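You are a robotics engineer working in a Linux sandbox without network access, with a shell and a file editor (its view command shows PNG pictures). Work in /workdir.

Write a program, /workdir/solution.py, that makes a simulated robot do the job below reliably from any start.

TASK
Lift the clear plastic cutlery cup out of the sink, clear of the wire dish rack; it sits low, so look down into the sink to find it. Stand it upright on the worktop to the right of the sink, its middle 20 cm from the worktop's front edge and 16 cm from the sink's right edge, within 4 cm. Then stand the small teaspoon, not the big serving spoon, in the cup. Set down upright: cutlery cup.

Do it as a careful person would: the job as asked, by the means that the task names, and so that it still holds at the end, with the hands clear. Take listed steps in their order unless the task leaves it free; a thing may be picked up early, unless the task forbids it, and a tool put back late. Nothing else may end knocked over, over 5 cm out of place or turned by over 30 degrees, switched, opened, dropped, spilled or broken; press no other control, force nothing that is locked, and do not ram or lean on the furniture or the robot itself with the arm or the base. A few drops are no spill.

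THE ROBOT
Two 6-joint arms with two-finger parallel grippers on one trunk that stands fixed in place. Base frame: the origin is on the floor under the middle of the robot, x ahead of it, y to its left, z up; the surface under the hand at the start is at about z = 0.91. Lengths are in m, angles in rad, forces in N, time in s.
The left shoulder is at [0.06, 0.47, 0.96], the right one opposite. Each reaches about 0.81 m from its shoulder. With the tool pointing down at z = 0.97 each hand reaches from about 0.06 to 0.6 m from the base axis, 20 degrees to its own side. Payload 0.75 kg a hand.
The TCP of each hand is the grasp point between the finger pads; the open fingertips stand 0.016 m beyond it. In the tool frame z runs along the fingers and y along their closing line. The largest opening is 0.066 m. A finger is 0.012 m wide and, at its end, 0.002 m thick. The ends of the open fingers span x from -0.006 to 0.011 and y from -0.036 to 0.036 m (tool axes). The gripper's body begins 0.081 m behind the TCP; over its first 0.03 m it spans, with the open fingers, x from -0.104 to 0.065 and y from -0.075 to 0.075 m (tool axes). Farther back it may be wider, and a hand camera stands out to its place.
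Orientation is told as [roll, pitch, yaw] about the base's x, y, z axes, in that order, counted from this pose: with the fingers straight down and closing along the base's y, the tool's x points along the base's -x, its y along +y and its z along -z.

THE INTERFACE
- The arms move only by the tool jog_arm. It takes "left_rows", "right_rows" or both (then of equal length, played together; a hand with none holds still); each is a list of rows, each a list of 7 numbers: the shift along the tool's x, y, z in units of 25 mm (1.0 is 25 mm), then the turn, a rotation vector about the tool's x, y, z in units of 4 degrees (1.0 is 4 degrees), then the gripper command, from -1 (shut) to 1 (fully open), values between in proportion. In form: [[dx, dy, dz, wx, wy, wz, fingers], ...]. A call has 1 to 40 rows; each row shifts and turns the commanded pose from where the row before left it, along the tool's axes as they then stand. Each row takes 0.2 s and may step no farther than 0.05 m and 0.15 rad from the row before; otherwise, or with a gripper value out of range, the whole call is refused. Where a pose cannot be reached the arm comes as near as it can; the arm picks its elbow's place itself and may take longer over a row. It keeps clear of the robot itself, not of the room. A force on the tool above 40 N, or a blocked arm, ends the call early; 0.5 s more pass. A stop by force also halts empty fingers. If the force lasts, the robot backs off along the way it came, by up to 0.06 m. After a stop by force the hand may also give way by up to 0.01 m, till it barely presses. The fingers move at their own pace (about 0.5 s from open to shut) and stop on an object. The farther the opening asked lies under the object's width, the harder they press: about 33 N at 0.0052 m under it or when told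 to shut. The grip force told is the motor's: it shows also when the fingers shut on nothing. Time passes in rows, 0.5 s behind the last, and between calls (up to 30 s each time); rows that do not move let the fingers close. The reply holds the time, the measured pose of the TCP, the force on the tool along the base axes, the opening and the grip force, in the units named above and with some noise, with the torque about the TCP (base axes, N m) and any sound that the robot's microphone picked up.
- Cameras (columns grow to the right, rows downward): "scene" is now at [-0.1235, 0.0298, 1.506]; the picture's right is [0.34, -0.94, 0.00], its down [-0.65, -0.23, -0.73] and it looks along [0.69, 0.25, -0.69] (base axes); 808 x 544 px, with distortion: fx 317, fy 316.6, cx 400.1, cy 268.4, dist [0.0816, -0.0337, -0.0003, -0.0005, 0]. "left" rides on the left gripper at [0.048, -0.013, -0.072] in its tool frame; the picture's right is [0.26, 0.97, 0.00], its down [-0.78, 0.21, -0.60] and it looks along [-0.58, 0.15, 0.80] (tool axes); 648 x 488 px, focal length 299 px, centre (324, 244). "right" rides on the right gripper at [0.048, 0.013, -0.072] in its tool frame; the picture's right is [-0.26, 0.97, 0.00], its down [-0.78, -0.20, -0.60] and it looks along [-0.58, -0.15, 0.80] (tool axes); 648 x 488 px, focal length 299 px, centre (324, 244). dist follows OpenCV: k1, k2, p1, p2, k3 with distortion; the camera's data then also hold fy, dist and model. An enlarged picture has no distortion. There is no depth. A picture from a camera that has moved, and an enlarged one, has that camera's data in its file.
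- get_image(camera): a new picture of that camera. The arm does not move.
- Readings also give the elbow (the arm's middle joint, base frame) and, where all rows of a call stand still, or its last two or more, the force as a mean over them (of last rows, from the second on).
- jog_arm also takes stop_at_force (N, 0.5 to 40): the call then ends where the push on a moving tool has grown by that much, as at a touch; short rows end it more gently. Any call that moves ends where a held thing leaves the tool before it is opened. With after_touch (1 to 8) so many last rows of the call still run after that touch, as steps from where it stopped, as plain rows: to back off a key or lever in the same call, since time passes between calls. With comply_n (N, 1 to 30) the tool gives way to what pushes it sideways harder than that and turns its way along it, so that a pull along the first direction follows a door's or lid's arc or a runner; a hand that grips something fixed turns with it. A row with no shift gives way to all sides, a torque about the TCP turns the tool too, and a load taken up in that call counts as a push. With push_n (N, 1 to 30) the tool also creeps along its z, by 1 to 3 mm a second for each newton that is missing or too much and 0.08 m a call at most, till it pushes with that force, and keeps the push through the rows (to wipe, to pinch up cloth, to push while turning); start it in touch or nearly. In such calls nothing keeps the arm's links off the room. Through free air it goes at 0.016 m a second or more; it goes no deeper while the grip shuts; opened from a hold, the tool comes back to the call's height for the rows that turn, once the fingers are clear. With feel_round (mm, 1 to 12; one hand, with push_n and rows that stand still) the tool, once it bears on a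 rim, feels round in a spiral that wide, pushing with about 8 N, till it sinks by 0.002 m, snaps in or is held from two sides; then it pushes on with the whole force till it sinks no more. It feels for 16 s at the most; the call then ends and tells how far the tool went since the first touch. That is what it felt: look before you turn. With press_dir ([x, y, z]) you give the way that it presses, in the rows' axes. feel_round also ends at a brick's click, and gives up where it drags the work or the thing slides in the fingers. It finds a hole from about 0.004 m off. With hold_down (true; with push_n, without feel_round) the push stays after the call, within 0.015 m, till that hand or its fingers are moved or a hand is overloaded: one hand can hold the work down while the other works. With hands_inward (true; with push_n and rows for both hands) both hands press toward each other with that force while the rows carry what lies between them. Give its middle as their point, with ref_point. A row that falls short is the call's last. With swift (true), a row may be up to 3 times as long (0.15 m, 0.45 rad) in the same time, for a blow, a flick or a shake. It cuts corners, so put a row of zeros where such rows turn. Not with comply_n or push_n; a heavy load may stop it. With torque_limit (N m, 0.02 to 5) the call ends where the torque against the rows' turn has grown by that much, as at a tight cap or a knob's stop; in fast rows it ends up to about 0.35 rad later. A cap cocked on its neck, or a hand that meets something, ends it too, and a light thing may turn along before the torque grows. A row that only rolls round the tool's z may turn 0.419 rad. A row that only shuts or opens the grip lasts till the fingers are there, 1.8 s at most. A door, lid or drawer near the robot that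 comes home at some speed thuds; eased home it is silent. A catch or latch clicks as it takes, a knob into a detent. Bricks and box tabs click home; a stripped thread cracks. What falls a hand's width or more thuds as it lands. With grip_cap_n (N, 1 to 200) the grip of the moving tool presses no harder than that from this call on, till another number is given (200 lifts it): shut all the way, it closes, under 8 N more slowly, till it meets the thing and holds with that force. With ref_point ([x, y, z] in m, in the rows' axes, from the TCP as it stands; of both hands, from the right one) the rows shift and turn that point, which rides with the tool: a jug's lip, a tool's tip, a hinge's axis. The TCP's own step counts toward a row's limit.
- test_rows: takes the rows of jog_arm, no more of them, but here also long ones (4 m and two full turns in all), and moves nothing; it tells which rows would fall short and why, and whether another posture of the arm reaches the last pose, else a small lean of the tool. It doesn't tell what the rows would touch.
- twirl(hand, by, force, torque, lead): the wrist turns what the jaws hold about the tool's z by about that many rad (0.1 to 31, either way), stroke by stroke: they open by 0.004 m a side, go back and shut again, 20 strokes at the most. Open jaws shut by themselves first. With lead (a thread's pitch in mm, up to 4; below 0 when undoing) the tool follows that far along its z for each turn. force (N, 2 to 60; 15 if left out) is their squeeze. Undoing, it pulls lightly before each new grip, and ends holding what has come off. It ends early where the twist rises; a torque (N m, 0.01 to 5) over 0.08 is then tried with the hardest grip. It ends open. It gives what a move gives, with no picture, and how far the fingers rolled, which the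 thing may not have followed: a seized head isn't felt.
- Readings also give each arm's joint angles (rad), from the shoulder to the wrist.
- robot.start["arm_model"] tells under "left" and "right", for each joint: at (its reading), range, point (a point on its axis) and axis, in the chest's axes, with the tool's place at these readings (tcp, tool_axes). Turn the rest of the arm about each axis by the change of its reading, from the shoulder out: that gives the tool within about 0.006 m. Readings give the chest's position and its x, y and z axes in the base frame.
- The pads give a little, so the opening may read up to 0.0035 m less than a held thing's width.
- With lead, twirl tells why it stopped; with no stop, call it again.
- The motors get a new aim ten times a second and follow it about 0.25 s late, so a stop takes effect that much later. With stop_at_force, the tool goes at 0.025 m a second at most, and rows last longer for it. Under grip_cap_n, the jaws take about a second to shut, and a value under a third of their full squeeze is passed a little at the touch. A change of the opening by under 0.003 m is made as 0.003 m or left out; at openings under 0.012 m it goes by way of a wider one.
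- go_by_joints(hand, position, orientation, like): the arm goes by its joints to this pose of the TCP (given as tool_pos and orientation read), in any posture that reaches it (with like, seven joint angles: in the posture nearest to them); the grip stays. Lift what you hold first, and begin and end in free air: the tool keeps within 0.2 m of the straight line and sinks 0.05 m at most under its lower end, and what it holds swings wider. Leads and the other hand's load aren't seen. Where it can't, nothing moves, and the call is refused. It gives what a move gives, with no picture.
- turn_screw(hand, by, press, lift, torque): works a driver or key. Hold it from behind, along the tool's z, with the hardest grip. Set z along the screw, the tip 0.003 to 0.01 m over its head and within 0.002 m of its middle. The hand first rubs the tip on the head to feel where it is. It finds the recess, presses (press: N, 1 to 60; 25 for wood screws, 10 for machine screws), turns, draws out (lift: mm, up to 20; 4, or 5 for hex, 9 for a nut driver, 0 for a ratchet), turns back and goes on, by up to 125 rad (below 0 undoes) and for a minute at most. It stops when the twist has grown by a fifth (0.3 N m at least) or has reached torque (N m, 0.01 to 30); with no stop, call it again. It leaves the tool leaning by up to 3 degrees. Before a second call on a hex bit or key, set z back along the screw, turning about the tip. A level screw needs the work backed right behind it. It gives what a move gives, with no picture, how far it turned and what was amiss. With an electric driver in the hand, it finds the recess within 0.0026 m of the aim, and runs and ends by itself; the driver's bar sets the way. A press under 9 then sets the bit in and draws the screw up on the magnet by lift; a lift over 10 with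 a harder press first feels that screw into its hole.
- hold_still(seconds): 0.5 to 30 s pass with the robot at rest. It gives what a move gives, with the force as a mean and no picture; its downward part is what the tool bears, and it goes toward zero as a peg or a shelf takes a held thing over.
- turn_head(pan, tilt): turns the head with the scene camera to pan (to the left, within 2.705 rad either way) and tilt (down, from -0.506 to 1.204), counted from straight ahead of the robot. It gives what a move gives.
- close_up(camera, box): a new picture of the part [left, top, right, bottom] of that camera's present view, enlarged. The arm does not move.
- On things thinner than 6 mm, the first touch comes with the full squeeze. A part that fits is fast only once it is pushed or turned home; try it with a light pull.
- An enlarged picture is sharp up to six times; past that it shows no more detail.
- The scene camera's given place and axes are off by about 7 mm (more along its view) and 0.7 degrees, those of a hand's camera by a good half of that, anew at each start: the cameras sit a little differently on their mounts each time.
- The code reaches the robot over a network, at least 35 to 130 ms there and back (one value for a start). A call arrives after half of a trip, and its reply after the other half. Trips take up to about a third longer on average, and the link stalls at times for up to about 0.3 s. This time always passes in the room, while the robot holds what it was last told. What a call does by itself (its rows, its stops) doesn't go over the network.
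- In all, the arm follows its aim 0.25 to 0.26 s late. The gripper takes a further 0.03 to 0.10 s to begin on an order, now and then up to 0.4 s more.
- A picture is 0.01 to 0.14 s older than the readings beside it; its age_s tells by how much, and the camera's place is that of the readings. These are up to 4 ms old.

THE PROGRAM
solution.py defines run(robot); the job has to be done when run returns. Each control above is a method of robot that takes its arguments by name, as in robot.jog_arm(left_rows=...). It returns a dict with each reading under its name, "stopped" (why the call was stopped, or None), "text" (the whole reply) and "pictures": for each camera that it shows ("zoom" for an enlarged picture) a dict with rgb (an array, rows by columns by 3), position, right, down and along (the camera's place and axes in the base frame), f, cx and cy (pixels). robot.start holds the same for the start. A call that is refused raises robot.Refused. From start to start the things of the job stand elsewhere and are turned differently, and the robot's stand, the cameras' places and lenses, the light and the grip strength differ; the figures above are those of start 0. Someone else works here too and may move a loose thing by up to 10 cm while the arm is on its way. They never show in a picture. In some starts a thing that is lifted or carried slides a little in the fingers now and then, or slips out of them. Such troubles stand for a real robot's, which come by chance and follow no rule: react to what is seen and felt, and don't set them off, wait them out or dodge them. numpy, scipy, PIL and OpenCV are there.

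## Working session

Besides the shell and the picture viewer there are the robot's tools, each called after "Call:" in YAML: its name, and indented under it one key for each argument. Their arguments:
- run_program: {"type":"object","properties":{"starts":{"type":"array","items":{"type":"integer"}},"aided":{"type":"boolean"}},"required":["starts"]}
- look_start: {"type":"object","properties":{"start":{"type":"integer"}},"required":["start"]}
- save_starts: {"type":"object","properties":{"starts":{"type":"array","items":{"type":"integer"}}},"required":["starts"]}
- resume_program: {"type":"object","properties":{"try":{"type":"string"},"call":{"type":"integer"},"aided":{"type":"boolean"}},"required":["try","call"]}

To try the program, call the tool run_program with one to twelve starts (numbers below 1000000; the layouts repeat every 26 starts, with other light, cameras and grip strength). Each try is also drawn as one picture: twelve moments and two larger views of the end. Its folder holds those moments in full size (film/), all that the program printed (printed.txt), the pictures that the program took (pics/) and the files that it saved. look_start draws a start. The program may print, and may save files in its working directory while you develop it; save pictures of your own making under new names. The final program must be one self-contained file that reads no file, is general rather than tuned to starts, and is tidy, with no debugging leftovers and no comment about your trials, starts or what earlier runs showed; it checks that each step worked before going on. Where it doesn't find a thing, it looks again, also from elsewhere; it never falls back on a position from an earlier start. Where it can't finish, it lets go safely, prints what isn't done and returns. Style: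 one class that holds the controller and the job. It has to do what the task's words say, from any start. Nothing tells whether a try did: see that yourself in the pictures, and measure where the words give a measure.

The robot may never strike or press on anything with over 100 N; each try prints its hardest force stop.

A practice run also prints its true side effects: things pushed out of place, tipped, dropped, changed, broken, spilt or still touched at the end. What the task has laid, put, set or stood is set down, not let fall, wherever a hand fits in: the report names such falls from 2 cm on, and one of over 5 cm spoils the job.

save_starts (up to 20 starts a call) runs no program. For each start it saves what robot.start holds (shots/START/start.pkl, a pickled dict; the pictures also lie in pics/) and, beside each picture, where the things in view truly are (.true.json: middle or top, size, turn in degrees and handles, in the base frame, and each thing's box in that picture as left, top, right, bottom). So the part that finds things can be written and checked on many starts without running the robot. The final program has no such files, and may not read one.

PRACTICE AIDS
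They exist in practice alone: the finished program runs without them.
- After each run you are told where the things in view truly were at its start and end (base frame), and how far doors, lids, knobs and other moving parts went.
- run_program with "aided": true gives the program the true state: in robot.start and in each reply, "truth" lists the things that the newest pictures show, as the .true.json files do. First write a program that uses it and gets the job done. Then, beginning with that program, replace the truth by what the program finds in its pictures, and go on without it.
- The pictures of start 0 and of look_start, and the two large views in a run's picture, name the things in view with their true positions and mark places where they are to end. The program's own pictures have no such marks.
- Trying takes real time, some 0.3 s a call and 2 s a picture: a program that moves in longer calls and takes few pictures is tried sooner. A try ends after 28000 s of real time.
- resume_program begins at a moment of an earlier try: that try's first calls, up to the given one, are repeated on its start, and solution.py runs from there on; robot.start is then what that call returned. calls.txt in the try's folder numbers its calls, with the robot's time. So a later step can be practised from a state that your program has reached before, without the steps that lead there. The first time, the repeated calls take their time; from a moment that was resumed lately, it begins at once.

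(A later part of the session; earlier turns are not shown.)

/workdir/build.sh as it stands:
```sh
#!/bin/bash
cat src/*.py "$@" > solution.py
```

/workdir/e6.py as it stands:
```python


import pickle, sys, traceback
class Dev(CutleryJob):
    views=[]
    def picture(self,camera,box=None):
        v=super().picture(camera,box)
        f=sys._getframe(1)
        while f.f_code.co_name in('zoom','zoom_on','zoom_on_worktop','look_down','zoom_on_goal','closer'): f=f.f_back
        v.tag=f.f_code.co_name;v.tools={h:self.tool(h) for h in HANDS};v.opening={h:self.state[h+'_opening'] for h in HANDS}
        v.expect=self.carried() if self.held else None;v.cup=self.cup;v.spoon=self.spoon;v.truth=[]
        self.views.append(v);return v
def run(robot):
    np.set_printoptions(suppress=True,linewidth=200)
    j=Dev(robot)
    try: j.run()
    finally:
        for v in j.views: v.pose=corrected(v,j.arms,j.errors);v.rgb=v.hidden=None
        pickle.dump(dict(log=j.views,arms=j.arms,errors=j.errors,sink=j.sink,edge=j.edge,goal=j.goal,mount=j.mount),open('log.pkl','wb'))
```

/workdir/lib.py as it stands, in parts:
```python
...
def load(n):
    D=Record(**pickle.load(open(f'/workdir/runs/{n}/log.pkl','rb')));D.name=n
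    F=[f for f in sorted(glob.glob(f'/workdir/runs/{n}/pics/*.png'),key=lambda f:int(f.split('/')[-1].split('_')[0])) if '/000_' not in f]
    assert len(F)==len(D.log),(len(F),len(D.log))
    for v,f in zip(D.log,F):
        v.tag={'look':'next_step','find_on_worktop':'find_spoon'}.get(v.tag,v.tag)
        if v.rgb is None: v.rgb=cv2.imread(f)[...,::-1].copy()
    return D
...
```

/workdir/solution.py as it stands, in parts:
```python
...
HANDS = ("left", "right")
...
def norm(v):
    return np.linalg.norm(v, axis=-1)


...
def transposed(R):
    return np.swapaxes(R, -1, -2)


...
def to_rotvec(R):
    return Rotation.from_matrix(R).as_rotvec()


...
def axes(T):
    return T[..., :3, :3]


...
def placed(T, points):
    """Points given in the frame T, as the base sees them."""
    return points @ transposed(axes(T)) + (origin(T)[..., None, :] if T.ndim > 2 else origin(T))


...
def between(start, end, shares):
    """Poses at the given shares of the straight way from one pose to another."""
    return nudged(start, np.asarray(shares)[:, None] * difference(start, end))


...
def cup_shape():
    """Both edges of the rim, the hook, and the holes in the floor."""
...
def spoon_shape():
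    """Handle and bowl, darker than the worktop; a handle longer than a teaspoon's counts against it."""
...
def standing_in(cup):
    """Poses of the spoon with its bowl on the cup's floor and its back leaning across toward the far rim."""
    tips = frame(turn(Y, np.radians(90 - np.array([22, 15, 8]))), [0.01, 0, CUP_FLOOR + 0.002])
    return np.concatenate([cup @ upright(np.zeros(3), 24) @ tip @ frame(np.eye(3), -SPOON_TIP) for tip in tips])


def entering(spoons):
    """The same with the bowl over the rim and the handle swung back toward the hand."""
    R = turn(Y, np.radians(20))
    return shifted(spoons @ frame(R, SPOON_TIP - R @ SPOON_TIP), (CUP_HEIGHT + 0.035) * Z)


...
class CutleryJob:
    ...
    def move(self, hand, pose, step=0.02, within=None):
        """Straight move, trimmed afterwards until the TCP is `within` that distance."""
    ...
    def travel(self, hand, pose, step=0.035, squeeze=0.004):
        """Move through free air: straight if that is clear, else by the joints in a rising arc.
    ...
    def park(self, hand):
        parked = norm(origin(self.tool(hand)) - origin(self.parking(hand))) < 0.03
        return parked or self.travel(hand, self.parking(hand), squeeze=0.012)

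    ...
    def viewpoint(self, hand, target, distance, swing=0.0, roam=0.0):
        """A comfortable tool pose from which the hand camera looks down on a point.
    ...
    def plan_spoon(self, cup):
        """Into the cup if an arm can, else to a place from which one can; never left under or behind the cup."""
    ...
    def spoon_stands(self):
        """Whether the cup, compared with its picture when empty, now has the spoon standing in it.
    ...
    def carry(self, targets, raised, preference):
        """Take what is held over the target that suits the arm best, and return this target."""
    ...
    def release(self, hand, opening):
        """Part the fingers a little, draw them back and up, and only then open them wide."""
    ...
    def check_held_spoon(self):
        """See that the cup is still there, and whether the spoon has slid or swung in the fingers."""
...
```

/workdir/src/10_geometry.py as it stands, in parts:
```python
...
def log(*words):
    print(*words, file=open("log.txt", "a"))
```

Call:
run_program:
  starts: [442,443,444,445,446,447,448,449,450,451,452,453]

```text
start 442: the program ran to its end; ended at 315 s after 189 calls; force stops 0; side effects: none; picture: runs/029_start442/film.png
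truly, at the start (base frame, m): cutlery cup middle [0.468, 0.162, 0.709], turned -95.0 degrees; teaspoon middle [0.361, -0.143, 0.917], turned -171.0 degrees; dishwasher power button middle [0.292, -0.205, 0.771], slid to -0.0 (shut 0.0, open 0.002); dishwasher program dial middle [0.283, -0.265, 0.777], turned to 0.0 degrees (shut 0.0, open 240.0); green mug middle [0.601, -0.246, 0.955], turned -120.0 degrees
truly, at the end (base frame, m): cutlery cup middle [0.457, -0.093, 0.964], turned -39.0 degrees; right worktop top [0.58, -0.63, 0.91], turned -90.0 degrees; teaspoon middle [0.462, -0.064, 0.978], turned -134.0 degrees; cutlery cup top [0.452, -0.086, 0.914], turned -35.0 degrees; dishwasher start button middle [0.292, -0.545, 0.771], slid to -0.0 (shut 0.0, open 0.002); side plate middle [0.65, -0.65, 0.92], turned -90.0 degrees; cream bowl middle [0.64, -0.41, 0.932], turned -90.0 degrees
truly, parts that move: dishwasher power button slides from 0 (shut) to 2 (open) mm: -0 at the start, -0 to -0 on the way, -0 at the end; dishwasher program dial turns from 0 (shut) to 240 (open) degrees: 0 at the start, 0 to 0 on the way, 0 at the end; dishwasher start button slides from 0 (shut) to 2 (open) mm: -0 at the start, -0 to -0 on the way, -0 at the end; disposer button slides from 0 (shut) to 5 (open) mm: -0 at the start, -0 to -0 on the way, -0 at the end; tap lever turns from 0 (shut) to 30 (open) degrees: -0 at the start, -0 to -0 on the way, -0 at the end; right sink cupboard door turns from 0 (shut) to 108 (open) degrees: 0 at the start, 0 to 0 on the way, 0 at the end
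Setback: the teaspoon is no longer where it was
Done: the cutlery cup stands in its place with the teaspoon in it.

start 443: the program ran to its end; ended at 272 s after 172 calls; force stops 0; side effects: none; picture: runs/029_start443/film.png
truly, at the start (base frame, m): cutlery cup middle [0.468, 0.162, 0.709], turned -95.0 degrees; right worktop top [0.58, -0.63, 0.91], turned -90.0 degrees; teaspoon middle [0.547, -0.088, 0.917], turned 108.0 degrees; dishwasher power button middle [0.292, -0.205, 0.771], slid to -0.0 (shut 0.0, open 0.002); dishwasher program dial middle [0.283, -0.265, 0.777], turned to 0.0 degrees (shut 0.0, open 240.0); green mug middle [0.601, -0.246, 0.955], turned -120.0 degrees
truly, at the end (base frame, m): cutlery cup middle [0.456, -0.094, 0.964], turned -38.0 degrees; right worktop top [0.58, -0.63, 0.91], turned -90.0 degrees; teaspoon middle [0.456, -0.065, 0.977], turned -126.0 degrees; dishwasher start button middle [0.292, -0.545, 0.771], slid to -0.0 (shut 0.0, open 0.002); side plate middle [0.65, -0.65, 0.92], turned -90.0 degrees; cream bowl middle [0.64, -0.41, 0.932], turned -90.0 degrees
truly, parts that move: dishwasher power button slides from 0 (shut) to 2 (open) mm: -0 at the start, -0 to -0 on the way, -0 at the end; dishwasher program dial turns from 0 (shut) to 240 (open) degrees: 0 at the start, 0 to 0 on the way, 0 at the end; dishwasher start button slides from 0 (shut) to 2 (open) mm: -0 at the start, -0 to -0 on the way, -0 at the end; disposer button slides from 0 (shut) to 5 (open) mm: -0 at the start, -0 to -0 on the way, -0 at the end; tap lever turns from 0 (shut) to 30 (open) degrees: -0 at the start, -0 to -0 on the way, -0 at the end; right sink cupboard door turns from 0 (shut) to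 108 (open) degrees: 0 at the start, 0 to 0 on the way, 0 at the end
Done: the cutlery cup stands in its place with the teaspoon in it.

start 444: the program ran to its end; ended at 299 s after 191 calls; force stops 0; side effects: none; picture: runs/029_start444/film.png
truly, at the start (base frame, m): cutlery cup middle [0.518, 0.112, 0.709], turned -95.0 degrees; right worktop top [0.63, -0.68, 0.91], turned -90.0 degrees; teaspoon middle [0.558, -0.156, 0.917], turned -29.0 degrees; dishwasher power button middle [0.342, -0.255, 0.771], slid to -0.0 (shut 0.0, open 0.002); dishwasher program dial middle [0.333, -0.315, 0.777], turned to 0.0 degrees (shut 0.0, open 240.0); green mug middle [0.651, -0.296, 0.955], turned -120.0 degrees
truly, at the end (base frame, m): cutlery cup middle [0.5, -0.126, 0.964], turned 130.0 degrees; right worktop top [0.63, -0.68, 0.91], turned -90.0 degrees; teaspoon middle [0.519, -0.115, 0.977], turned -146.0 degrees; cutlery cup top [0.503, -0.133, 0.914], turned 134.0 degrees; dishwasher start button middle [0.342, -0.595, 0.771], slid to -0.0 (shut 0.0, open 0.002)
truly, parts that move: dishwasher power button slides from 0 (shut) to 2 (open) mm: -0 at the start, -0 to -0 on the way, -0 at the end; dishwasher program dial turns from 0 (shut) to 240 (open) degrees: 0 at the start, 0 to 0 on the way, 0 at the end; dishwasher start button slides from 0 (shut) to 2 (open) mm: -0 at the start, -0 to -0 on the way, -0 at the end; disposer button slides from 0 (shut) to 5 (open) mm: -0 at the start, -0 to -0 on the way, -0 at the end; tap lever turns from 0 (shut) to 30 (open) degrees: -0 at the start, -0 to -0 on the way, -0 at the end; right sink cupboard door turns from 0 (shut) to 108 (open) degrees: 0 at the start, 0 to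 0 on the way, 0 at the end
Done: the cutlery cup stands in its place with the teaspoon in it.

start 445: the program ran to its end; ended at 536 s after 325 calls; force stops 0; side effects: none; picture: runs/029_start445/film.png
truly, at the start (base frame, m): cutlery cup middle [0.468, 0.362, 0.709], turned -95.0 degrees; right worktop top [0.58, -0.43, 0.91], turned -90.0 degrees; teaspoon middle [0.316, 0.057, 0.917], turned 109.0 degrees; cutlery cup top [0.471, 0.369, 0.66], turned -90.0 degrees; dishwasher start button middle [0.292, -0.345, 0.771], slid to -0.0 (shut 0.0, open 0.002); serving spoon middle [0.37, -0.758, 0.916], turned -90.0 degrees; side plate middle [0.65, -0.45, 0.92], turned -90.0 degrees
truly, at the end (base frame, m): cutlery cup middle [0.439, 0.1, 0.964], turned -80.0 degrees; right worktop top [0.58, -0.43, 0.91], turned -90.0 degrees; teaspoon middle [0.432, 0.115, 0.962], turned -32.0 degrees; cutlery cup top [0.44, 0.108, 0.914], turned -75.0 degrees; serving spoon middle [0.37, -0.758, 0.916], turned -90.0 degrees; dishwasher start button middle [0.292, -0.345, 0.771], slid to -0.0 (shut 0.0, open 0.002); side plate middle [0.65, -0.45, 0.92], turned -90.0 degrees
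truly, parts that move: dishwasher start button slides from 0 (shut) to 2 (open) mm: -0 at the start, -0 to -0 on the way, -0 at the end; dishwasher program dial turns from 0 (shut) to 240 (open) degrees: 0 at the start, 0 to 0 on the way, 0 at the end; dishwasher power button slides from 0 (shut) to 2 (open) mm: -0 at the start, -0 to -0 on the way, -0 at the end; disposer button slides from 0 (shut) to 5 (open) mm: -0 at the start, -0 to -0 on the way, -0 at the end; tap lever turns from 0 (shut) to 30 (open) degrees: -0 at the start, -0 to -0 on the way, -0 at the end; temperature collar turns from 0 (shut) to 90 (open) degrees: -0 at the start, -0 to -0 on the way, -0 at the end; tap spout turns from 0 (shut) to 60 (open) degrees: 0 at the start, 0 to 0 on the way, 0 at the end; right sink cupboard door turns from 0 (shut) to 108 (open) degrees: 0 at the start, 0 to 0 on the way, 0 at the end
Setback: the teaspoon did not come up
Setback: the teaspoon did not go into the cup
Done: the cutlery cup stands in its place with the teaspoon in it.

start 446: the program ran to its end; ended at 363 s after 226 calls; force stops 0; side effects: none; picture: runs/029_start446/film.png
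truly, at the start (base frame, m): cutlery cup middle [0.468, 0.162, 0.709], turned -95.0 degrees; teaspoon middle [0.381, -0.114, 0.917], turned -146.0 degrees; cutlery cup top [0.471, 0.169, 0.66], turned -90.0 degrees; dishwasher power button middle [0.292, -0.205, 0.771], slid to -0.0 (shut 0.0, open 0.002); dishwasher program dial middle [0.283, -0.265, 0.777], turned to 0.0 degrees (shut 0.0, open 240.0); green mug middle [0.601, -0.246, 0.955], turned -120.0 degrees
truly, at the end (base frame, m): cutlery cup middle [0.464, -0.093, 0.964], turned -10.0 degrees; right worktop top [0.58, -0.63, 0.91], turned -90.0 degrees; teaspoon middle [0.455, -0.065, 0.978], turned -104.0 degrees; dishwasher start button middle [0.292, -0.545, 0.771], slid to -0.0 (shut 0.0, open 0.002); side plate middle [0.65, -0.65, 0.92], turned -90.0 degrees; cream bowl middle [0.64, -0.41, 0.932], turned -90.0 degrees
truly, parts that move: dishwasher power button slides from 0 (shut) to 2 (open) mm: -0 at the start, -0 to -0 on the way, -0 at the end; dishwasher program dial turns from 0 (shut) to 240 (open) degrees: 0 at the start, 0 to 0 on the way, 0 at the end; dishwasher start button slides from 0 (shut) to 2 (open) mm: -0 at the start, -0 to -0 on the way, -0 at the end; disposer button slides from 0 (shut) to 5 (open) mm: -0 at the start, -0 to -0 on the way, -0 at the end; tap lever turns from 0 (shut) to 30 (open) degrees: -0 at the start, -0 to -0 on the way, -0 at the end; temperature collar turns from 0 (shut) to 90 (open) degrees: -0 at the start, -0 to -0 on the way, -0 at the end; right sink cupboard door turns from 0 (shut) to 108 (open) degrees: 0 at the start, 0 to 0 on the way, 0 at the end
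Setback: the teaspoon is no longer where it was
Setback: the teaspoon did not come up
Done: the cutlery cup stands in its place with the teaspoon in it.

start 447: the program ran to its end; ended at 225 s after 145 calls; force stops 0; side effects: none; picture: runs/029_start447/film.png
truly, at the start (base frame, m): cutlery cup middle [0.468, 0.262, 0.709], turned -95.0 degrees; right worktop top [0.58, -0.53, 0.91], turned -90.0 degrees; teaspoon middle [0.334, -0.06, 0.917], turned -38.0 degrees; cutlery cup top [0.471, 0.269, 0.66], turned -90.0 degrees; dishwasher power button middle [0.292, -0.105, 0.771], slid to -0.0 (shut 0.0, open 0.002); dishwasher program dial middle [0.283, -0.165, 0.777], turned to 0.0 degrees (shut 0.0, open 240.0); green mug middle [0.601, -0.146, 0.955], turned -120.0 degrees
truly, at the end (base frame, m): cutlery cup middle [0.461, 0.006, 0.964], turned -10.0 degrees; right worktop top [0.58, -0.53, 0.91], turned -90.0 degrees; teaspoon middle [0.446, -0.008, 0.975], turned 87.0 degrees; dishwasher start button middle [0.292, -0.445, 0.771], slid to -0.0 (shut 0.0, open 0.002); serving spoon middle [0.37, -0.858, 0.916], turned -90.0 degrees; side plate middle [0.65, -0.55, 0.92], turned -90.0 degrees
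truly, parts that move: dishwasher power button slides from 0 (shut) to 2 (open) mm: -0 at the start, -0 to -0 on the way, -0 at the end; dishwasher program dial turns from 0 (shut) to 240 (open) degrees: 0 at the start, 0 to 0 on the way, 0 at the end; dishwasher start button slides from 0 (shut) to 2 (open) mm: -0 at the start, -0 to -0 on the way, -0 at the end; disposer button slides from 0 (shut) to 5 (open) mm: -0 at the start, -0 to -0 on the way, -0 at the end; tap lever turns from 0 (shut) to 30 (open) degrees: -0 at the start, -0 to -0 on the way, -0 at the end; right sink cupboard door turns from 0 (shut) to 108 (open) degrees: 0 at the start, 0 to 0 on the way, 0 at the end
Done: the cutlery cup stands in its place with the teaspoon in it.

start 448: the program ran to its end; ended at 299 s after 190 calls; force stops 0; side effects: none; picture: runs/029_start448/film.png
truly, at the start (base frame, m): cutlery cup middle [0.468, 0.062, 0.709], turned -95.0 degrees; right worktop top [0.58, -0.73, 0.91], turned -90.0 degrees; teaspoon middle [0.447, -0.249, 0.917], turned 154.0 degrees; dishwasher power button middle [0.292, -0.305, 0.771], slid to -0.0 (shut 0.0, open 0.002); green mug middle [0.601, -0.346, 0.955], turned -120.0 degrees; dishwasher program dial middle [0.283, -0.365, 0.777], turned to 0.0 degrees (shut 0.0, open 240.0)
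truly, at the end (base frame, m): cutlery cup middle [0.457, -0.168, 0.964], turned 91.0 degrees; right worktop top [0.58, -0.73, 0.91], turned -90.0 degrees; teaspoon middle [0.447, -0.156, 0.978], turned -88.0 degrees; cutlery cup top [0.455, -0.175, 0.914], turned 95.0 degrees; dishwasher start button middle [0.292, -0.645, 0.771], slid to -0.0 (shut 0.0, open 0.002); cream bowl middle [0.64, -0.51, 0.932], turned -90.0 degrees; dishwasher program dial middle [0.283, -0.365, 0.777], turned to 0.0 degrees (shut 0.0, open 240.0); green mug middle [0.601, -0.346, 0.955], turned -120.0 degrees
truly, parts that move: dishwasher power button slides from 0 (shut) to 2 (open) mm: -0 at the start, -0 to -0 on the way, -0 at the end; dishwasher program dial turns from 0 (shut) to 240 (open) degrees: 0 at the start, 0 to 0 on the way, 0 at the end; dishwasher start button slides from 0 (shut) to 2 (open) mm: -0 at the start, -0 to -0 on the way, -0 at the end; disposer button slides from 0 (shut) to 5 (open) mm: -0 at the start, -0 to -0 on the way, -0 at the end; right sink cupboard door turns from 0 (shut) to 108 (open) degrees: 0 at the start, 0 to 0 on the way, 0 at the end; tap lever turns from 0 (shut) to 30 (open) degrees: -0 at the start, -0 to -0 on the way, -0 at the end
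Done: the cutlery cup stands in its place with the teaspoon in it.

start 449: the program ran to its end; ended at 268 s after 176 calls; force stops 0; side effects: none; picture: runs/029_start449/film.png
truly, at the start (base frame, m): cutlery cup middle [0.568, 0.262, 0.709], turned -95.0 degrees; teaspoon middle [0.527, -0.232, 0.917], turned -122.0 degrees; dishwasher power button middle [0.392, -0.105, 0.771], slid to -0.0 (shut 0.0, open 0.002); dishwasher program dial middle [0.383, -0.165, 0.777], turned to 0.0 degrees (shut 0.0, open 240.0)
truly, at the end (base frame, m): cutlery cup middle [0.554, 0.002, 0.964], turned -22.0 degrees; right worktop top [0.68, -0.53, 0.91], turned -90.0 degrees; teaspoon middle [0.549, 0.034, 0.979], turned -109.0 degrees; cutlery cup top [0.548, 0.007, 0.914], turned -17.0 degrees; dishwasher start button middle [0.392, -0.445, 0.771], slid to -0.0 (shut 0.0, open 0.002); serving spoon middle [0.47, -0.858, 0.916], turned -90.0 degrees
truly, parts that move: dishwasher power button slides from 0 (shut) to 2 (open) mm: -0 at the start, -0 to -0 on the way, -0 at the end; dishwasher program dial turns from 0 (shut) to 240 (open) degrees: 0 at the start, 0 to 0 on the way, 0 at the end; dishwasher start button slides from 0 (shut) to 2 (open) mm: -0 at the start, -0 to -0 on the way, -0 at the end; disposer button slides from 0 (shut) to 5 (open) mm: -0 at the start, -0 to -0 on the way, -0 at the end; tap lever turns from 0 (shut) to 30 (open) degrees: -0 at the start, -0 to -0 on the way, -0 at the end; right sink cupboard door turns from 0 (shut) to 108 (open) degrees: 0 at the start, 0 to 0 on the way, 0 at the end
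Done: the cutlery cup stands in its place with the teaspoon in it.

start 450: the program ran to its end; ended at 258 s after 164 calls; force stops 0; side effects: none; picture: runs/029_start450/film.png
truly, at the start (base frame, m): cutlery cup middle [0.468, 0.162, 0.709], turned -95.0 degrees; right worktop top [0.58, -0.63, 0.91], turned -90.0 degrees; teaspoon middle [0.345, -0.297, 0.917], turned 69.0 degrees; dishwasher power button middle [0.292, -0.205, 0.771], slid to -0.0 (shut 0.0, open 0.002); dishwasher program dial middle [0.283, -0.265, 0.777], turned to 0.0 degrees (shut 0.0, open 240.0); green mug middle [0.601, -0.246, 0.955], turned -120.0 degrees; cream bowl middle [0.64, -0.41, 0.932], turned -90.0 degrees
truly, at the end (base frame, m): cutlery cup middle [0.459, -0.089, 0.964], turned -9.0 degrees; right worktop top [0.58, -0.63, 0.91], turned -90.0 degrees; teaspoon middle [0.449, -0.062, 0.978], turned -102.0 degrees; cutlery cup top [0.452, -0.086, 0.914], turned -5.0 degrees; dishwasher start button middle [0.292, -0.545, 0.771], slid to -0.0 (shut 0.0, open 0.002); side plate middle [0.65, -0.65, 0.92], turned -90.0 degrees; cream bowl middle [0.64, -0.41, 0.932], turned -90.0 degrees
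truly, parts that move: dishwasher power button slides from 0 (shut) to 2 (open) mm: -0 at the start, -0 to -0 on the way, -0 at the end; dishwasher program dial turns from 0 (shut) to 240 (open) degrees: 0 at the start, 0 to 0 on the way, 0 at the end; dishwasher start button slides from 0 (shut) to 2 (open) mm: -0 at the start, -0 to -0 on the way, -0 at the end; disposer button slides from 0 (shut) to 5 (open) mm: -0 at the start, -0 to -0 on the way, -0 at the end; tap lever turns from 0 (shut) to 30 (open) degrees: -0 at the start, -0 to -0 on the way, -0 at the end; right sink cupboard door turns from 0 (shut) to 108 (open) degrees: 0 at the start, 0 to 0 on the way, 0 at the end
Setback: the cutlery cup is no longer where it was
Done: the cutlery cup stands in its place with the teaspoon in it.

start 451: the program ran to its end; ended at 247 s after 154 calls; force stops 0; side effects: none; picture: runs/029_start451/film.png
truly, at the start (base frame, m): cutlery cup middle [0.518, 0.312, 0.709], turned -95.0 degrees; right worktop top [0.63, -0.48, 0.91], turned -90.0 degrees; teaspoon middle [0.468, -0.115, 0.917], turned -68.0 degrees; dishwasher start button middle [0.342, -0.395, 0.771], slid to -0.0 (shut 0.0, open 0.002)
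truly, at the end (base frame, m): cutlery cup middle [0.512, 0.059, 0.964], turned -11.0 degrees; right worktop top [0.63, -0.48, 0.91], turned -90.0 degrees; teaspoon middle [0.505, 0.083, 0.977], turned -92.0 degrees; serving spoon middle [0.42, -0.808, 0.916], turned -90.0 degrees; dishwasher start button middle [0.342, -0.395, 0.771], slid to -0.0 (shut 0.0, open 0.002)
truly, parts that move: dishwasher start button slides from 0 (shut) to 2 (open) mm: -0 at the start, -0 to -0 on the way, -0 at the end; dishwasher program dial turns from 0 (shut) to 240 (open) degrees: 0 at the start, 0 to 0 on the way, 0 at the end; dishwasher power button slides from 0 (shut) to 2 (open) mm: -0 at the start, -0 to -0 on the way, -0 at the end; disposer button slides from 0 (shut) to 5 (open) mm: -0 at the start, -0 to -0 on the way, -0 at the end; tap lever turns from 0 (shut) to 30 (open) degrees: -0 at the start, -0 to -0 on the way, -0 at the end; temperature collar turns from 0 (shut) to 90 (open) degrees: -0 at the start, -0 to -0 on the way, -0 at the end; right sink cupboard door turns from 0 (shut) to 108 (open) degrees: 0 at the start, 0 to 0 on the way, 0 at the end
Setback: the teaspoon is no longer where it was
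Done: the cutlery cup stands in its place with the teaspoon in it.

start 452: the program ran to its end; ended at 283 s after 186 calls; force stops 0; side effects: none; picture: runs/029_start452/film.png
truly, at the start (base frame, m): cutlery cup middle [0.568, 0.362, 0.709], turned -95.0 degrees; teaspoon middle [0.512, -0.11, 0.917], turned 15.0 degrees; dishwasher program dial middle [0.383, -0.065, 0.777], turned to 0.0 degrees (shut 0.0, open 240.0); dishwasher power button middle [0.392, -0.005, 0.771], slid to -0.0 (shut 0.0, open 0.002); green mug middle [0.701, -0.046, 0.955], turned -120.0 degrees
truly, at the end (base frame, m): cutlery cup middle [0.553, 0.102, 0.964], turned -31.0 degrees; right worktop top [0.68, -0.43, 0.91], turned -90.0 degrees; teaspoon middle [0.558, 0.1, 0.976], turned 158.0 degrees; serving spoon middle [0.47, -0.758, 0.916], turned -90.0 degrees
truly, parts that move: dishwasher program dial turns from 0 (shut) to 240 (open) degrees: 0 at the start, 0 to 0 on the way, 0 at the end; dishwasher power button slides from 0 (shut) to 2 (open) mm: -0 at the start, -0 to -0 on the way, -0 at the end; dishwasher start button slides from 0 (shut) to 2 (open) mm: -0 at the start, -0 to -0 on the way, -0 at the end; disposer button slides from 0 (shut) to 5 (open) mm: -0 at the start, -0 to -0 on the way, -0 at the end; tap lever turns from 0 (shut) to 30 (open) degrees: -0 at the start, -0 to -0 on the way, -0 at the end; right sink cupboard door turns from 0 (shut) to 108 (open) degrees: 0 at the start, 0 to 0 on the way, 0 at the end
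Done: the cutlery cup stands in its place with the teaspoon in it.

start 453: the program ran to its end; ended at 230 s after 152 calls; force stops 0; side effects: none; picture: runs/029_start453/film.png
truly, at the start (base frame, m): cutlery cup middle [0.468, 0.262, 0.709], turned -95.0 degrees; teaspoon middle [0.417, -0.237, 0.917], turned -6.0 degrees; cutlery cup top [0.471, 0.269, 0.66], turned -90.0 degrees; dishwasher power button middle [0.292, -0.105, 0.771], slid to -0.0 (shut 0.0, open 0.002); dishwasher program dial middle [0.283, -0.165, 0.777], turned to 0.0 degrees (shut 0.0, open 240.0); green mug middle [0.601, -0.146, 0.955], turned -120.0 degrees
truly, at the end (base frame, m): cutlery cup middle [0.448, 0.0, 0.964], turned -21.0 degrees; right worktop top [0.58, -0.53, 0.91], turned -90.0 degrees; teaspoon middle [0.45, 0.025, 0.978], turned -112.0 degrees; dishwasher start button middle [0.292, -0.445, 0.771], slid to -0.0 (shut 0.0, open 0.002); serving spoon middle [0.37, -0.858, 0.916], turned -90.0 degrees; side plate middle [0.65, -0.55, 0.92], turned -90.0 degrees
truly, parts that move: dishwasher power button slides from 0 (shut) to 2 (open) mm: -0 at the start, -0 to -0 on the way, -0 at the end; dishwasher program dial turns from 0 (shut) to 240 (open) degrees: 0 at the start, 0 to 0 on the way, 0 at the end; dishwasher start button slides from 0 (shut) to 2 (open) mm: -0 at the start, -0 to -0 on the way, -0 at the end; disposer button slides from 0 (shut) to 5 (open) mm: -0 at the start, -0 to -0 on the way, -0 at the end; tap lever turns from 0 (shut) to 30 (open) degrees: -0 at the start, -0 to -0 on the way, -0 at the end; temperature collar turns from 0 (shut) to 90 (open) degrees: -0 at the start, -0 to -0 on the way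, -0 at the end; right sink cupboard door turns from 0 (shut) to 108 (open) degrees: 0 at the start, 0 to 0 on the way, 0 at the end
Done: the cutlery cup stands in its place with the teaspoon in it.
```

```bash
cd /workdir
ls runs/029_start445/film | tr '\n' ' '; tail -75 runs/029_start445/calls.txt | cut -c1-150 | head -90; ls runs/029_start445/pics | grep png | sort -n | tail -22 | tr '\n' ' '
```

```text
00_0s.png 01_22s.png 02_48s.png 03_82s.png 04_107s.png 05_137s.png 06_172s.png 07_217s.png 08_273s.png 09_363s.png 10_456s.png 11_536s.png 251 414.9 s jog_arm
252 416.3 s jog_arm
253 417.1 s jog_arm
254 418.0 s jog_arm
255 418.8 s jog_arm
256 419.6 s jog_arm
257 420.4 s jog_arm
258 421.3 s jog_arm
259 422.1 s jog_arm
260 423.0 s jog_arm
261 423.8 s jog_arm
262 424.6 s jog_arm
263 425.4 s jog_arm
264 426.3 s jog_arm
265 427.1 s jog_arm
266 428.3 s jog_arm
267 430.2 s jog_arm
268 431.4 s jog_arm
269 435.4 s jog_arm
270 435.6 s close_up
271 438.8 s close_up
272 443.0 s close_up
273 447.3 s jog_arm
274 448.4 s hold_still
275 448.5 s get_image
276 456.1 s jog_arm
277 458.7 s jog_arm
278 459.9 s hold_still
279 460.0 s get_image
280 464.7 s hold_still
281 464.9 s close_up
282 467.9 s jog_arm
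283 471.9 s jog_arm
284 473.0 s hold_still
285 473.1 s get_image
286 480.8 s jog_arm
287 483.8 s jog_arm
288 484.9 s hold_still
289 485.1 s get_image
290 489.8 s hold_still
291 489.9 s close_up
292 493.3 s jog_arm
293 497.5 s jog_arm
294 498.6 s jog_arm
295 499.7 s hold_still
296 499.8 s get_image
297 501.8 s jog_arm
298 504.1 s jog_arm
299 505.3 s jog_arm
300 506.9 s jog_arm
301 507.9 s jog_arm
302 509.1 s hold_still
303 509.2 s get_image
304 509.3 s close_up
305 512.6 s jog_arm
306 513.7 s hold_still
307 513.8 s get_image
308 514.0 s close_up
309 515.8 s jog_arm
310 516.9 s jog_arm
311 518.3 s jog_arm
312 519.2 s jog_arm
313 520.0 s jog_arm
314 520.9 s jog_arm
315 521.7 s jog_arm
316 522.5 s jog_arm
317 523.4 s jog_arm
318 524.2 s jog_arm
319 525.4 s jog_arm
320 527.5 s jog_arm
321 528.7 s jog_arm
322 532.2 s jog_arm
323 532.4 s close_up
324 535.3 s close_up
325 535.7 s close_up
274_left.png 283_left.png 284_zoom.png 287_left.png 288_zoom.png 310_zoom.png 311_zoom.png 312_zoom.png 315_right.png 320_left.png 322_zoom.png 326_right.png 331_right.png 333_zoom.png 338_left.png 346_left.png 347_zoom.png 350_left.png 351_zoom.png 366_zoom.png 367_zoom.png 369_zoom.png 
```

View /workdir/runs/029_start445/film.png

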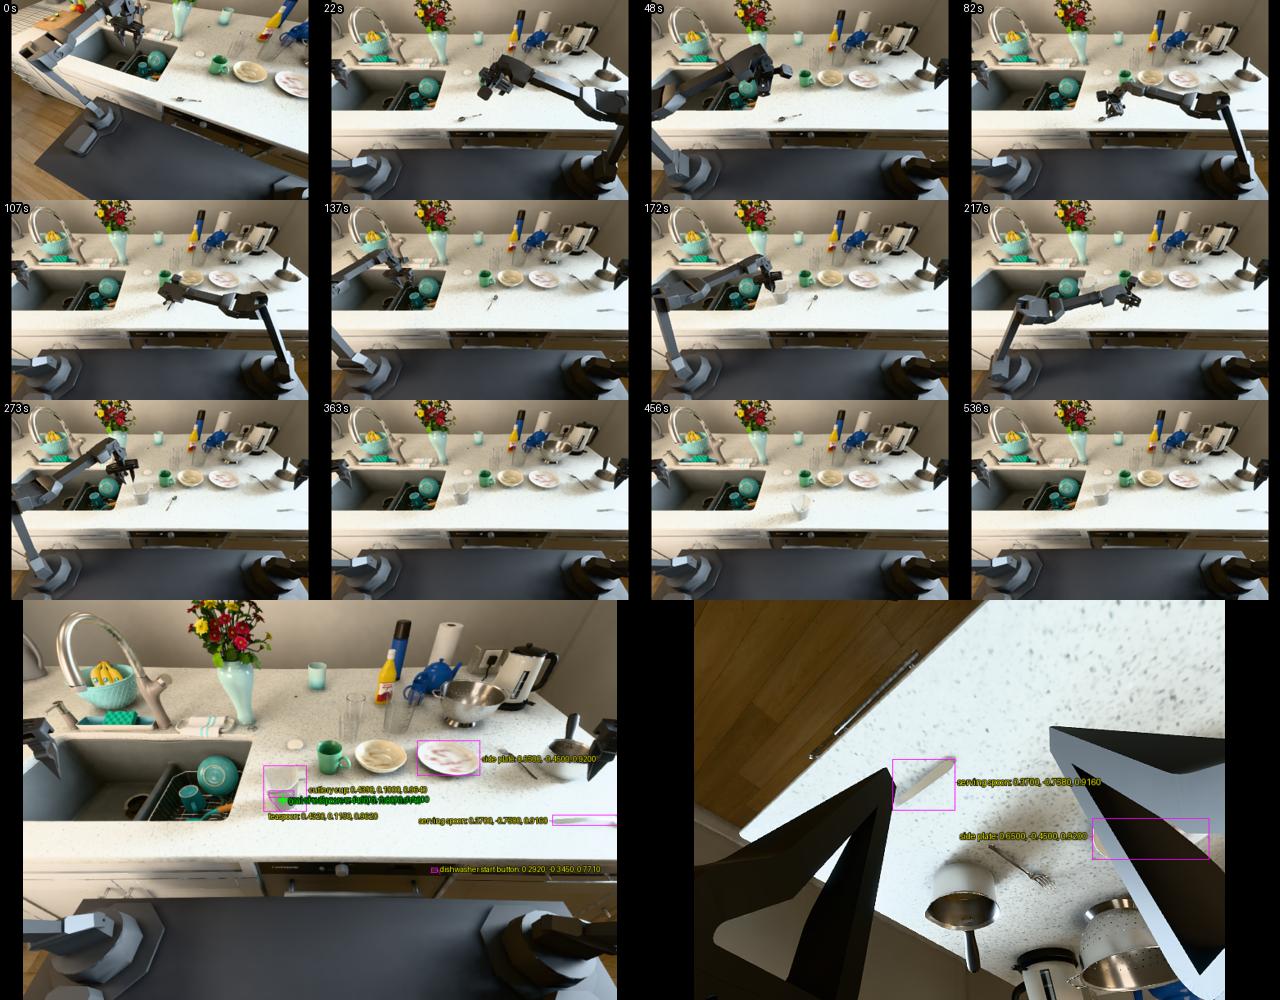

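```bash
cd /workdir; python - <<'E'
import glob,cv2,numpy as np,json
F=sorted(glob.glob('runs/029_start445/pics/*.png'),key=lambda f:int(f.split('/')[-1].split('_')[0]))
print([f.split('/')[-1][:-4] for f in F if int(f.split('/')[-1].split('_')[0])>140])
Z=[f for f in F if int(f.split('/')[-1].split('_')[0])>170 and 'zoom' in f]
Z=[f for f in Z if json.load(open(f[:-4]+'.json'))['position'][2]>1.45 and json.load(open(f[:-4]+'.json'))['f']>900]
Z=Z[:9]+Z[-3:]
ims=[cv2.putText(cv2.resize(cv2.imread(f),(480,324)),f.split('/')[-1],(5,20),0,.6,(0,0,255),2) for f in Z]
while len(ims)%4: ims.append(0*ims[0])
cv2.imwrite('v.png',np.vstack([np.hstack(ims[k:k+4]) for k in range(0,len(ims),4)]))
E
grep -v "jog_arm$" runs/029_start445/calls.txt | sed -n 30,62p | tr '\n' ';'
```

```text
['146_left', '168_zoom', '169_zoom', '170_zoom', '175_left', '185_left', '186_zoom', '189_left', '190_zoom', '213_zoom', '214_zoom', '215_zoom', '216_zoom', '217_zoom', '222_left', '238_zoom', '246_zoom', '247_zoom', '248_zoom', '249_zoom', '253_right', '257_left', '262_right', '266_right', '269_zoom', '274_left', '283_left', '284_zoom', '287_left', '288_zoom', '310_zoom', '311_zoom', '312_zoom', '315_right', '320_left', '322_zoom', '326_right', '331_right', '333_zoom', '338_left', '346_left', '347_zoom', '350_left', '351_zoom', '366_zoom', '367_zoom', '369_zoom']
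74 130.2 s get_image;77 140.6 s hold_still;78 140.7 s get_image;87 155.8 s hold_still;88 155.9 s get_image;89 156.0 s close_up;91 161.0 s hold_still;92 161.2 s get_image;93 161.3 s close_up;112 182.8 s close_up;113 186.1 s close_up;114 190.6 s close_up;115 191.4 s close_up;119 199.1 s hold_still;120 199.2 s get_image;140 225.0 s close_up;141 228.4 s close_up;142 232.7 s close_up;145 238.8 s hold_still;146 238.9 s get_image;154 250.5 s hold_still;155 250.6 s get_image;156 250.8 s close_up;158 254.7 s hold_still;159 254.8 s get_image;160 254.9 s close_up;181 278.2 s close_up;182 281.3 s close_up;183 281.7 s close_up;184 286.5 s close_up;185 287.3 s close_up;188 294.1 s hold_still;189 294.2 s get_image;
```

View /workdir/v.png

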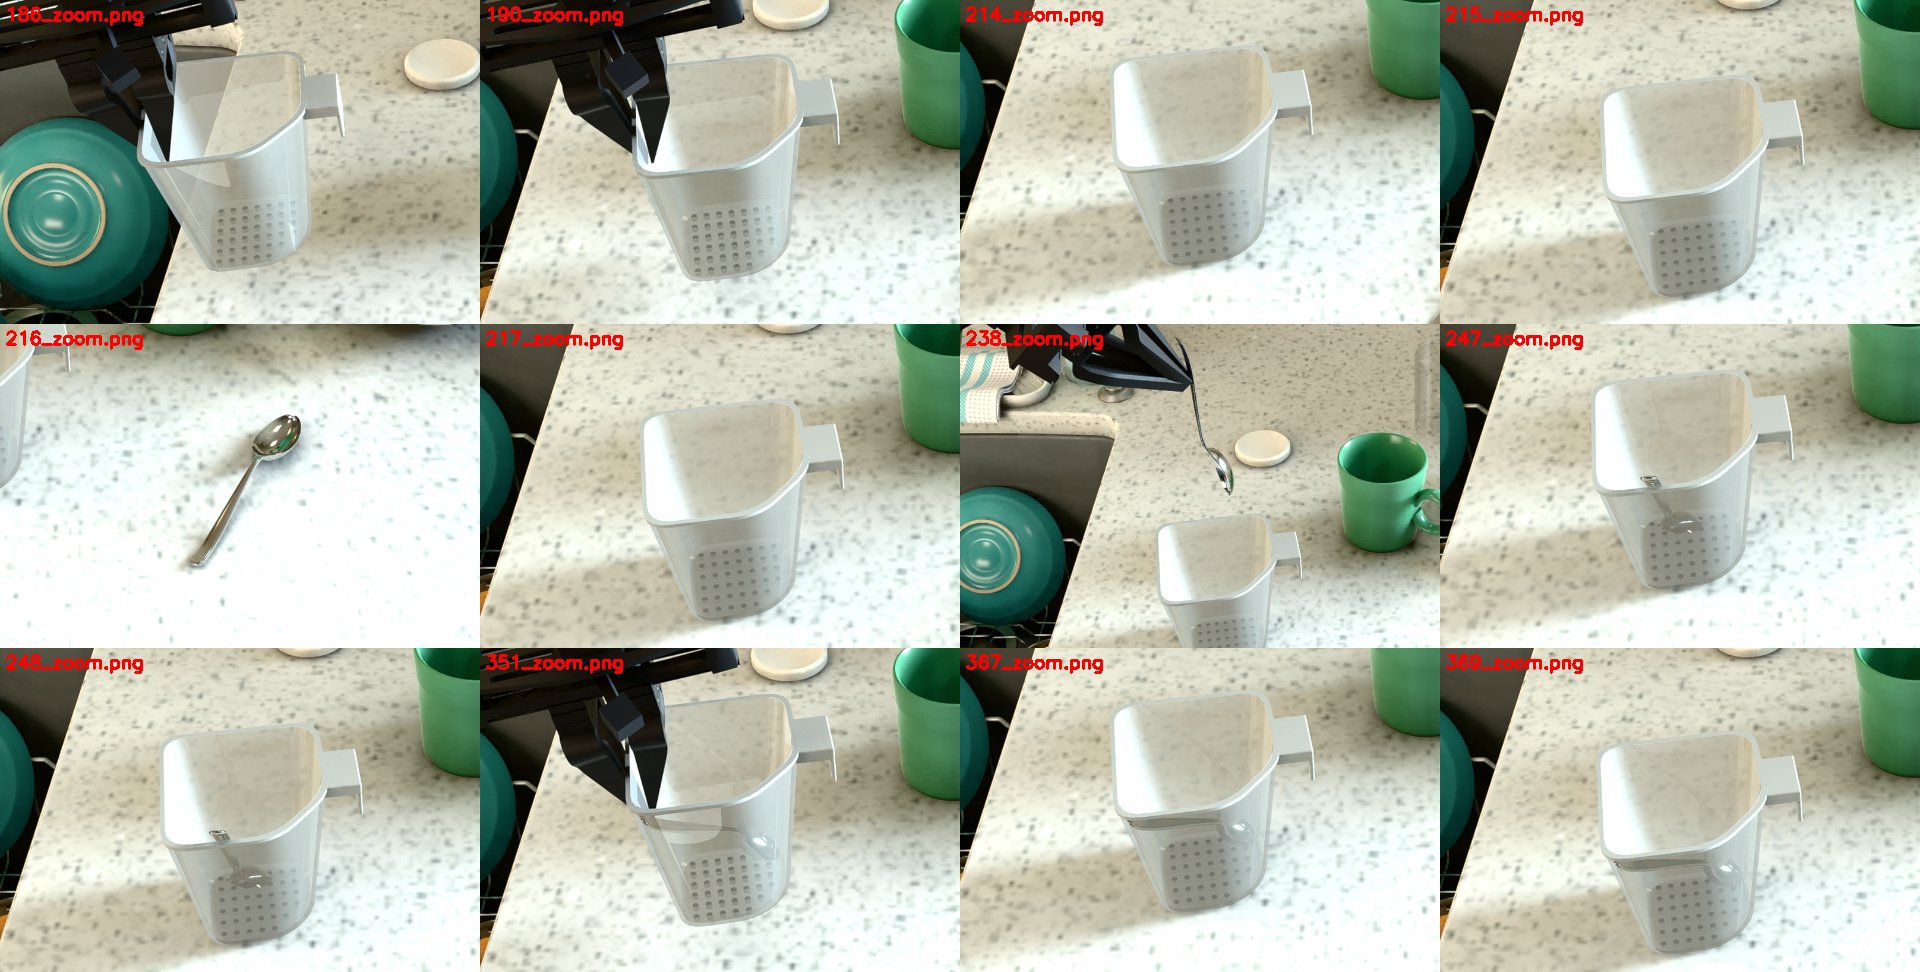

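```bash
cd /workdir
cat > e9.py <<'E'


class Gather(Dev):
    def peek(self):
        for hand in HANDS:
            for d in (0.2,0.26):
                pose=self.viewpoint(hand,placed(self.cup,self.cup_shape.middle),d)
                if pose is not None and self.travel(hand,pose): self.picture(hand)
            self.park(hand)
    def spoon_step(self):
        if self.spoon is not None and self.plan_spoon(self.cup).final: self.peek()
        super().spoon_step()
    def stand_spoon(self,planned):
        hand, targets = self.held.hand, standing_in(self.cup)
        preference = -0.3 * norm(to_rotvec(transposed(axes(planned)) @ axes(targets)))
        self.carry(targets, entering(targets), preference)
        self.check_held_spoon()
        tool = self.carry(targets, entering(targets), preference) @ self.held.grasp
        share=np.random.default_rng().uniform(.3,.9);log('DROP',share)
        self.move(hand,between(self.tool(hand),tool,[share])[0],step=.012)
        self.release(hand,self.spoon_shape.ajar);self.park(hand);self.spoon_stands();self.peek();raise SystemExit
    def run(self):
        try: super().run()
        except SystemExit: pass
Dev=Gather
E
./build.sh e6.py e9.py; python -c "import solution"
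```

```text
(no output)
```

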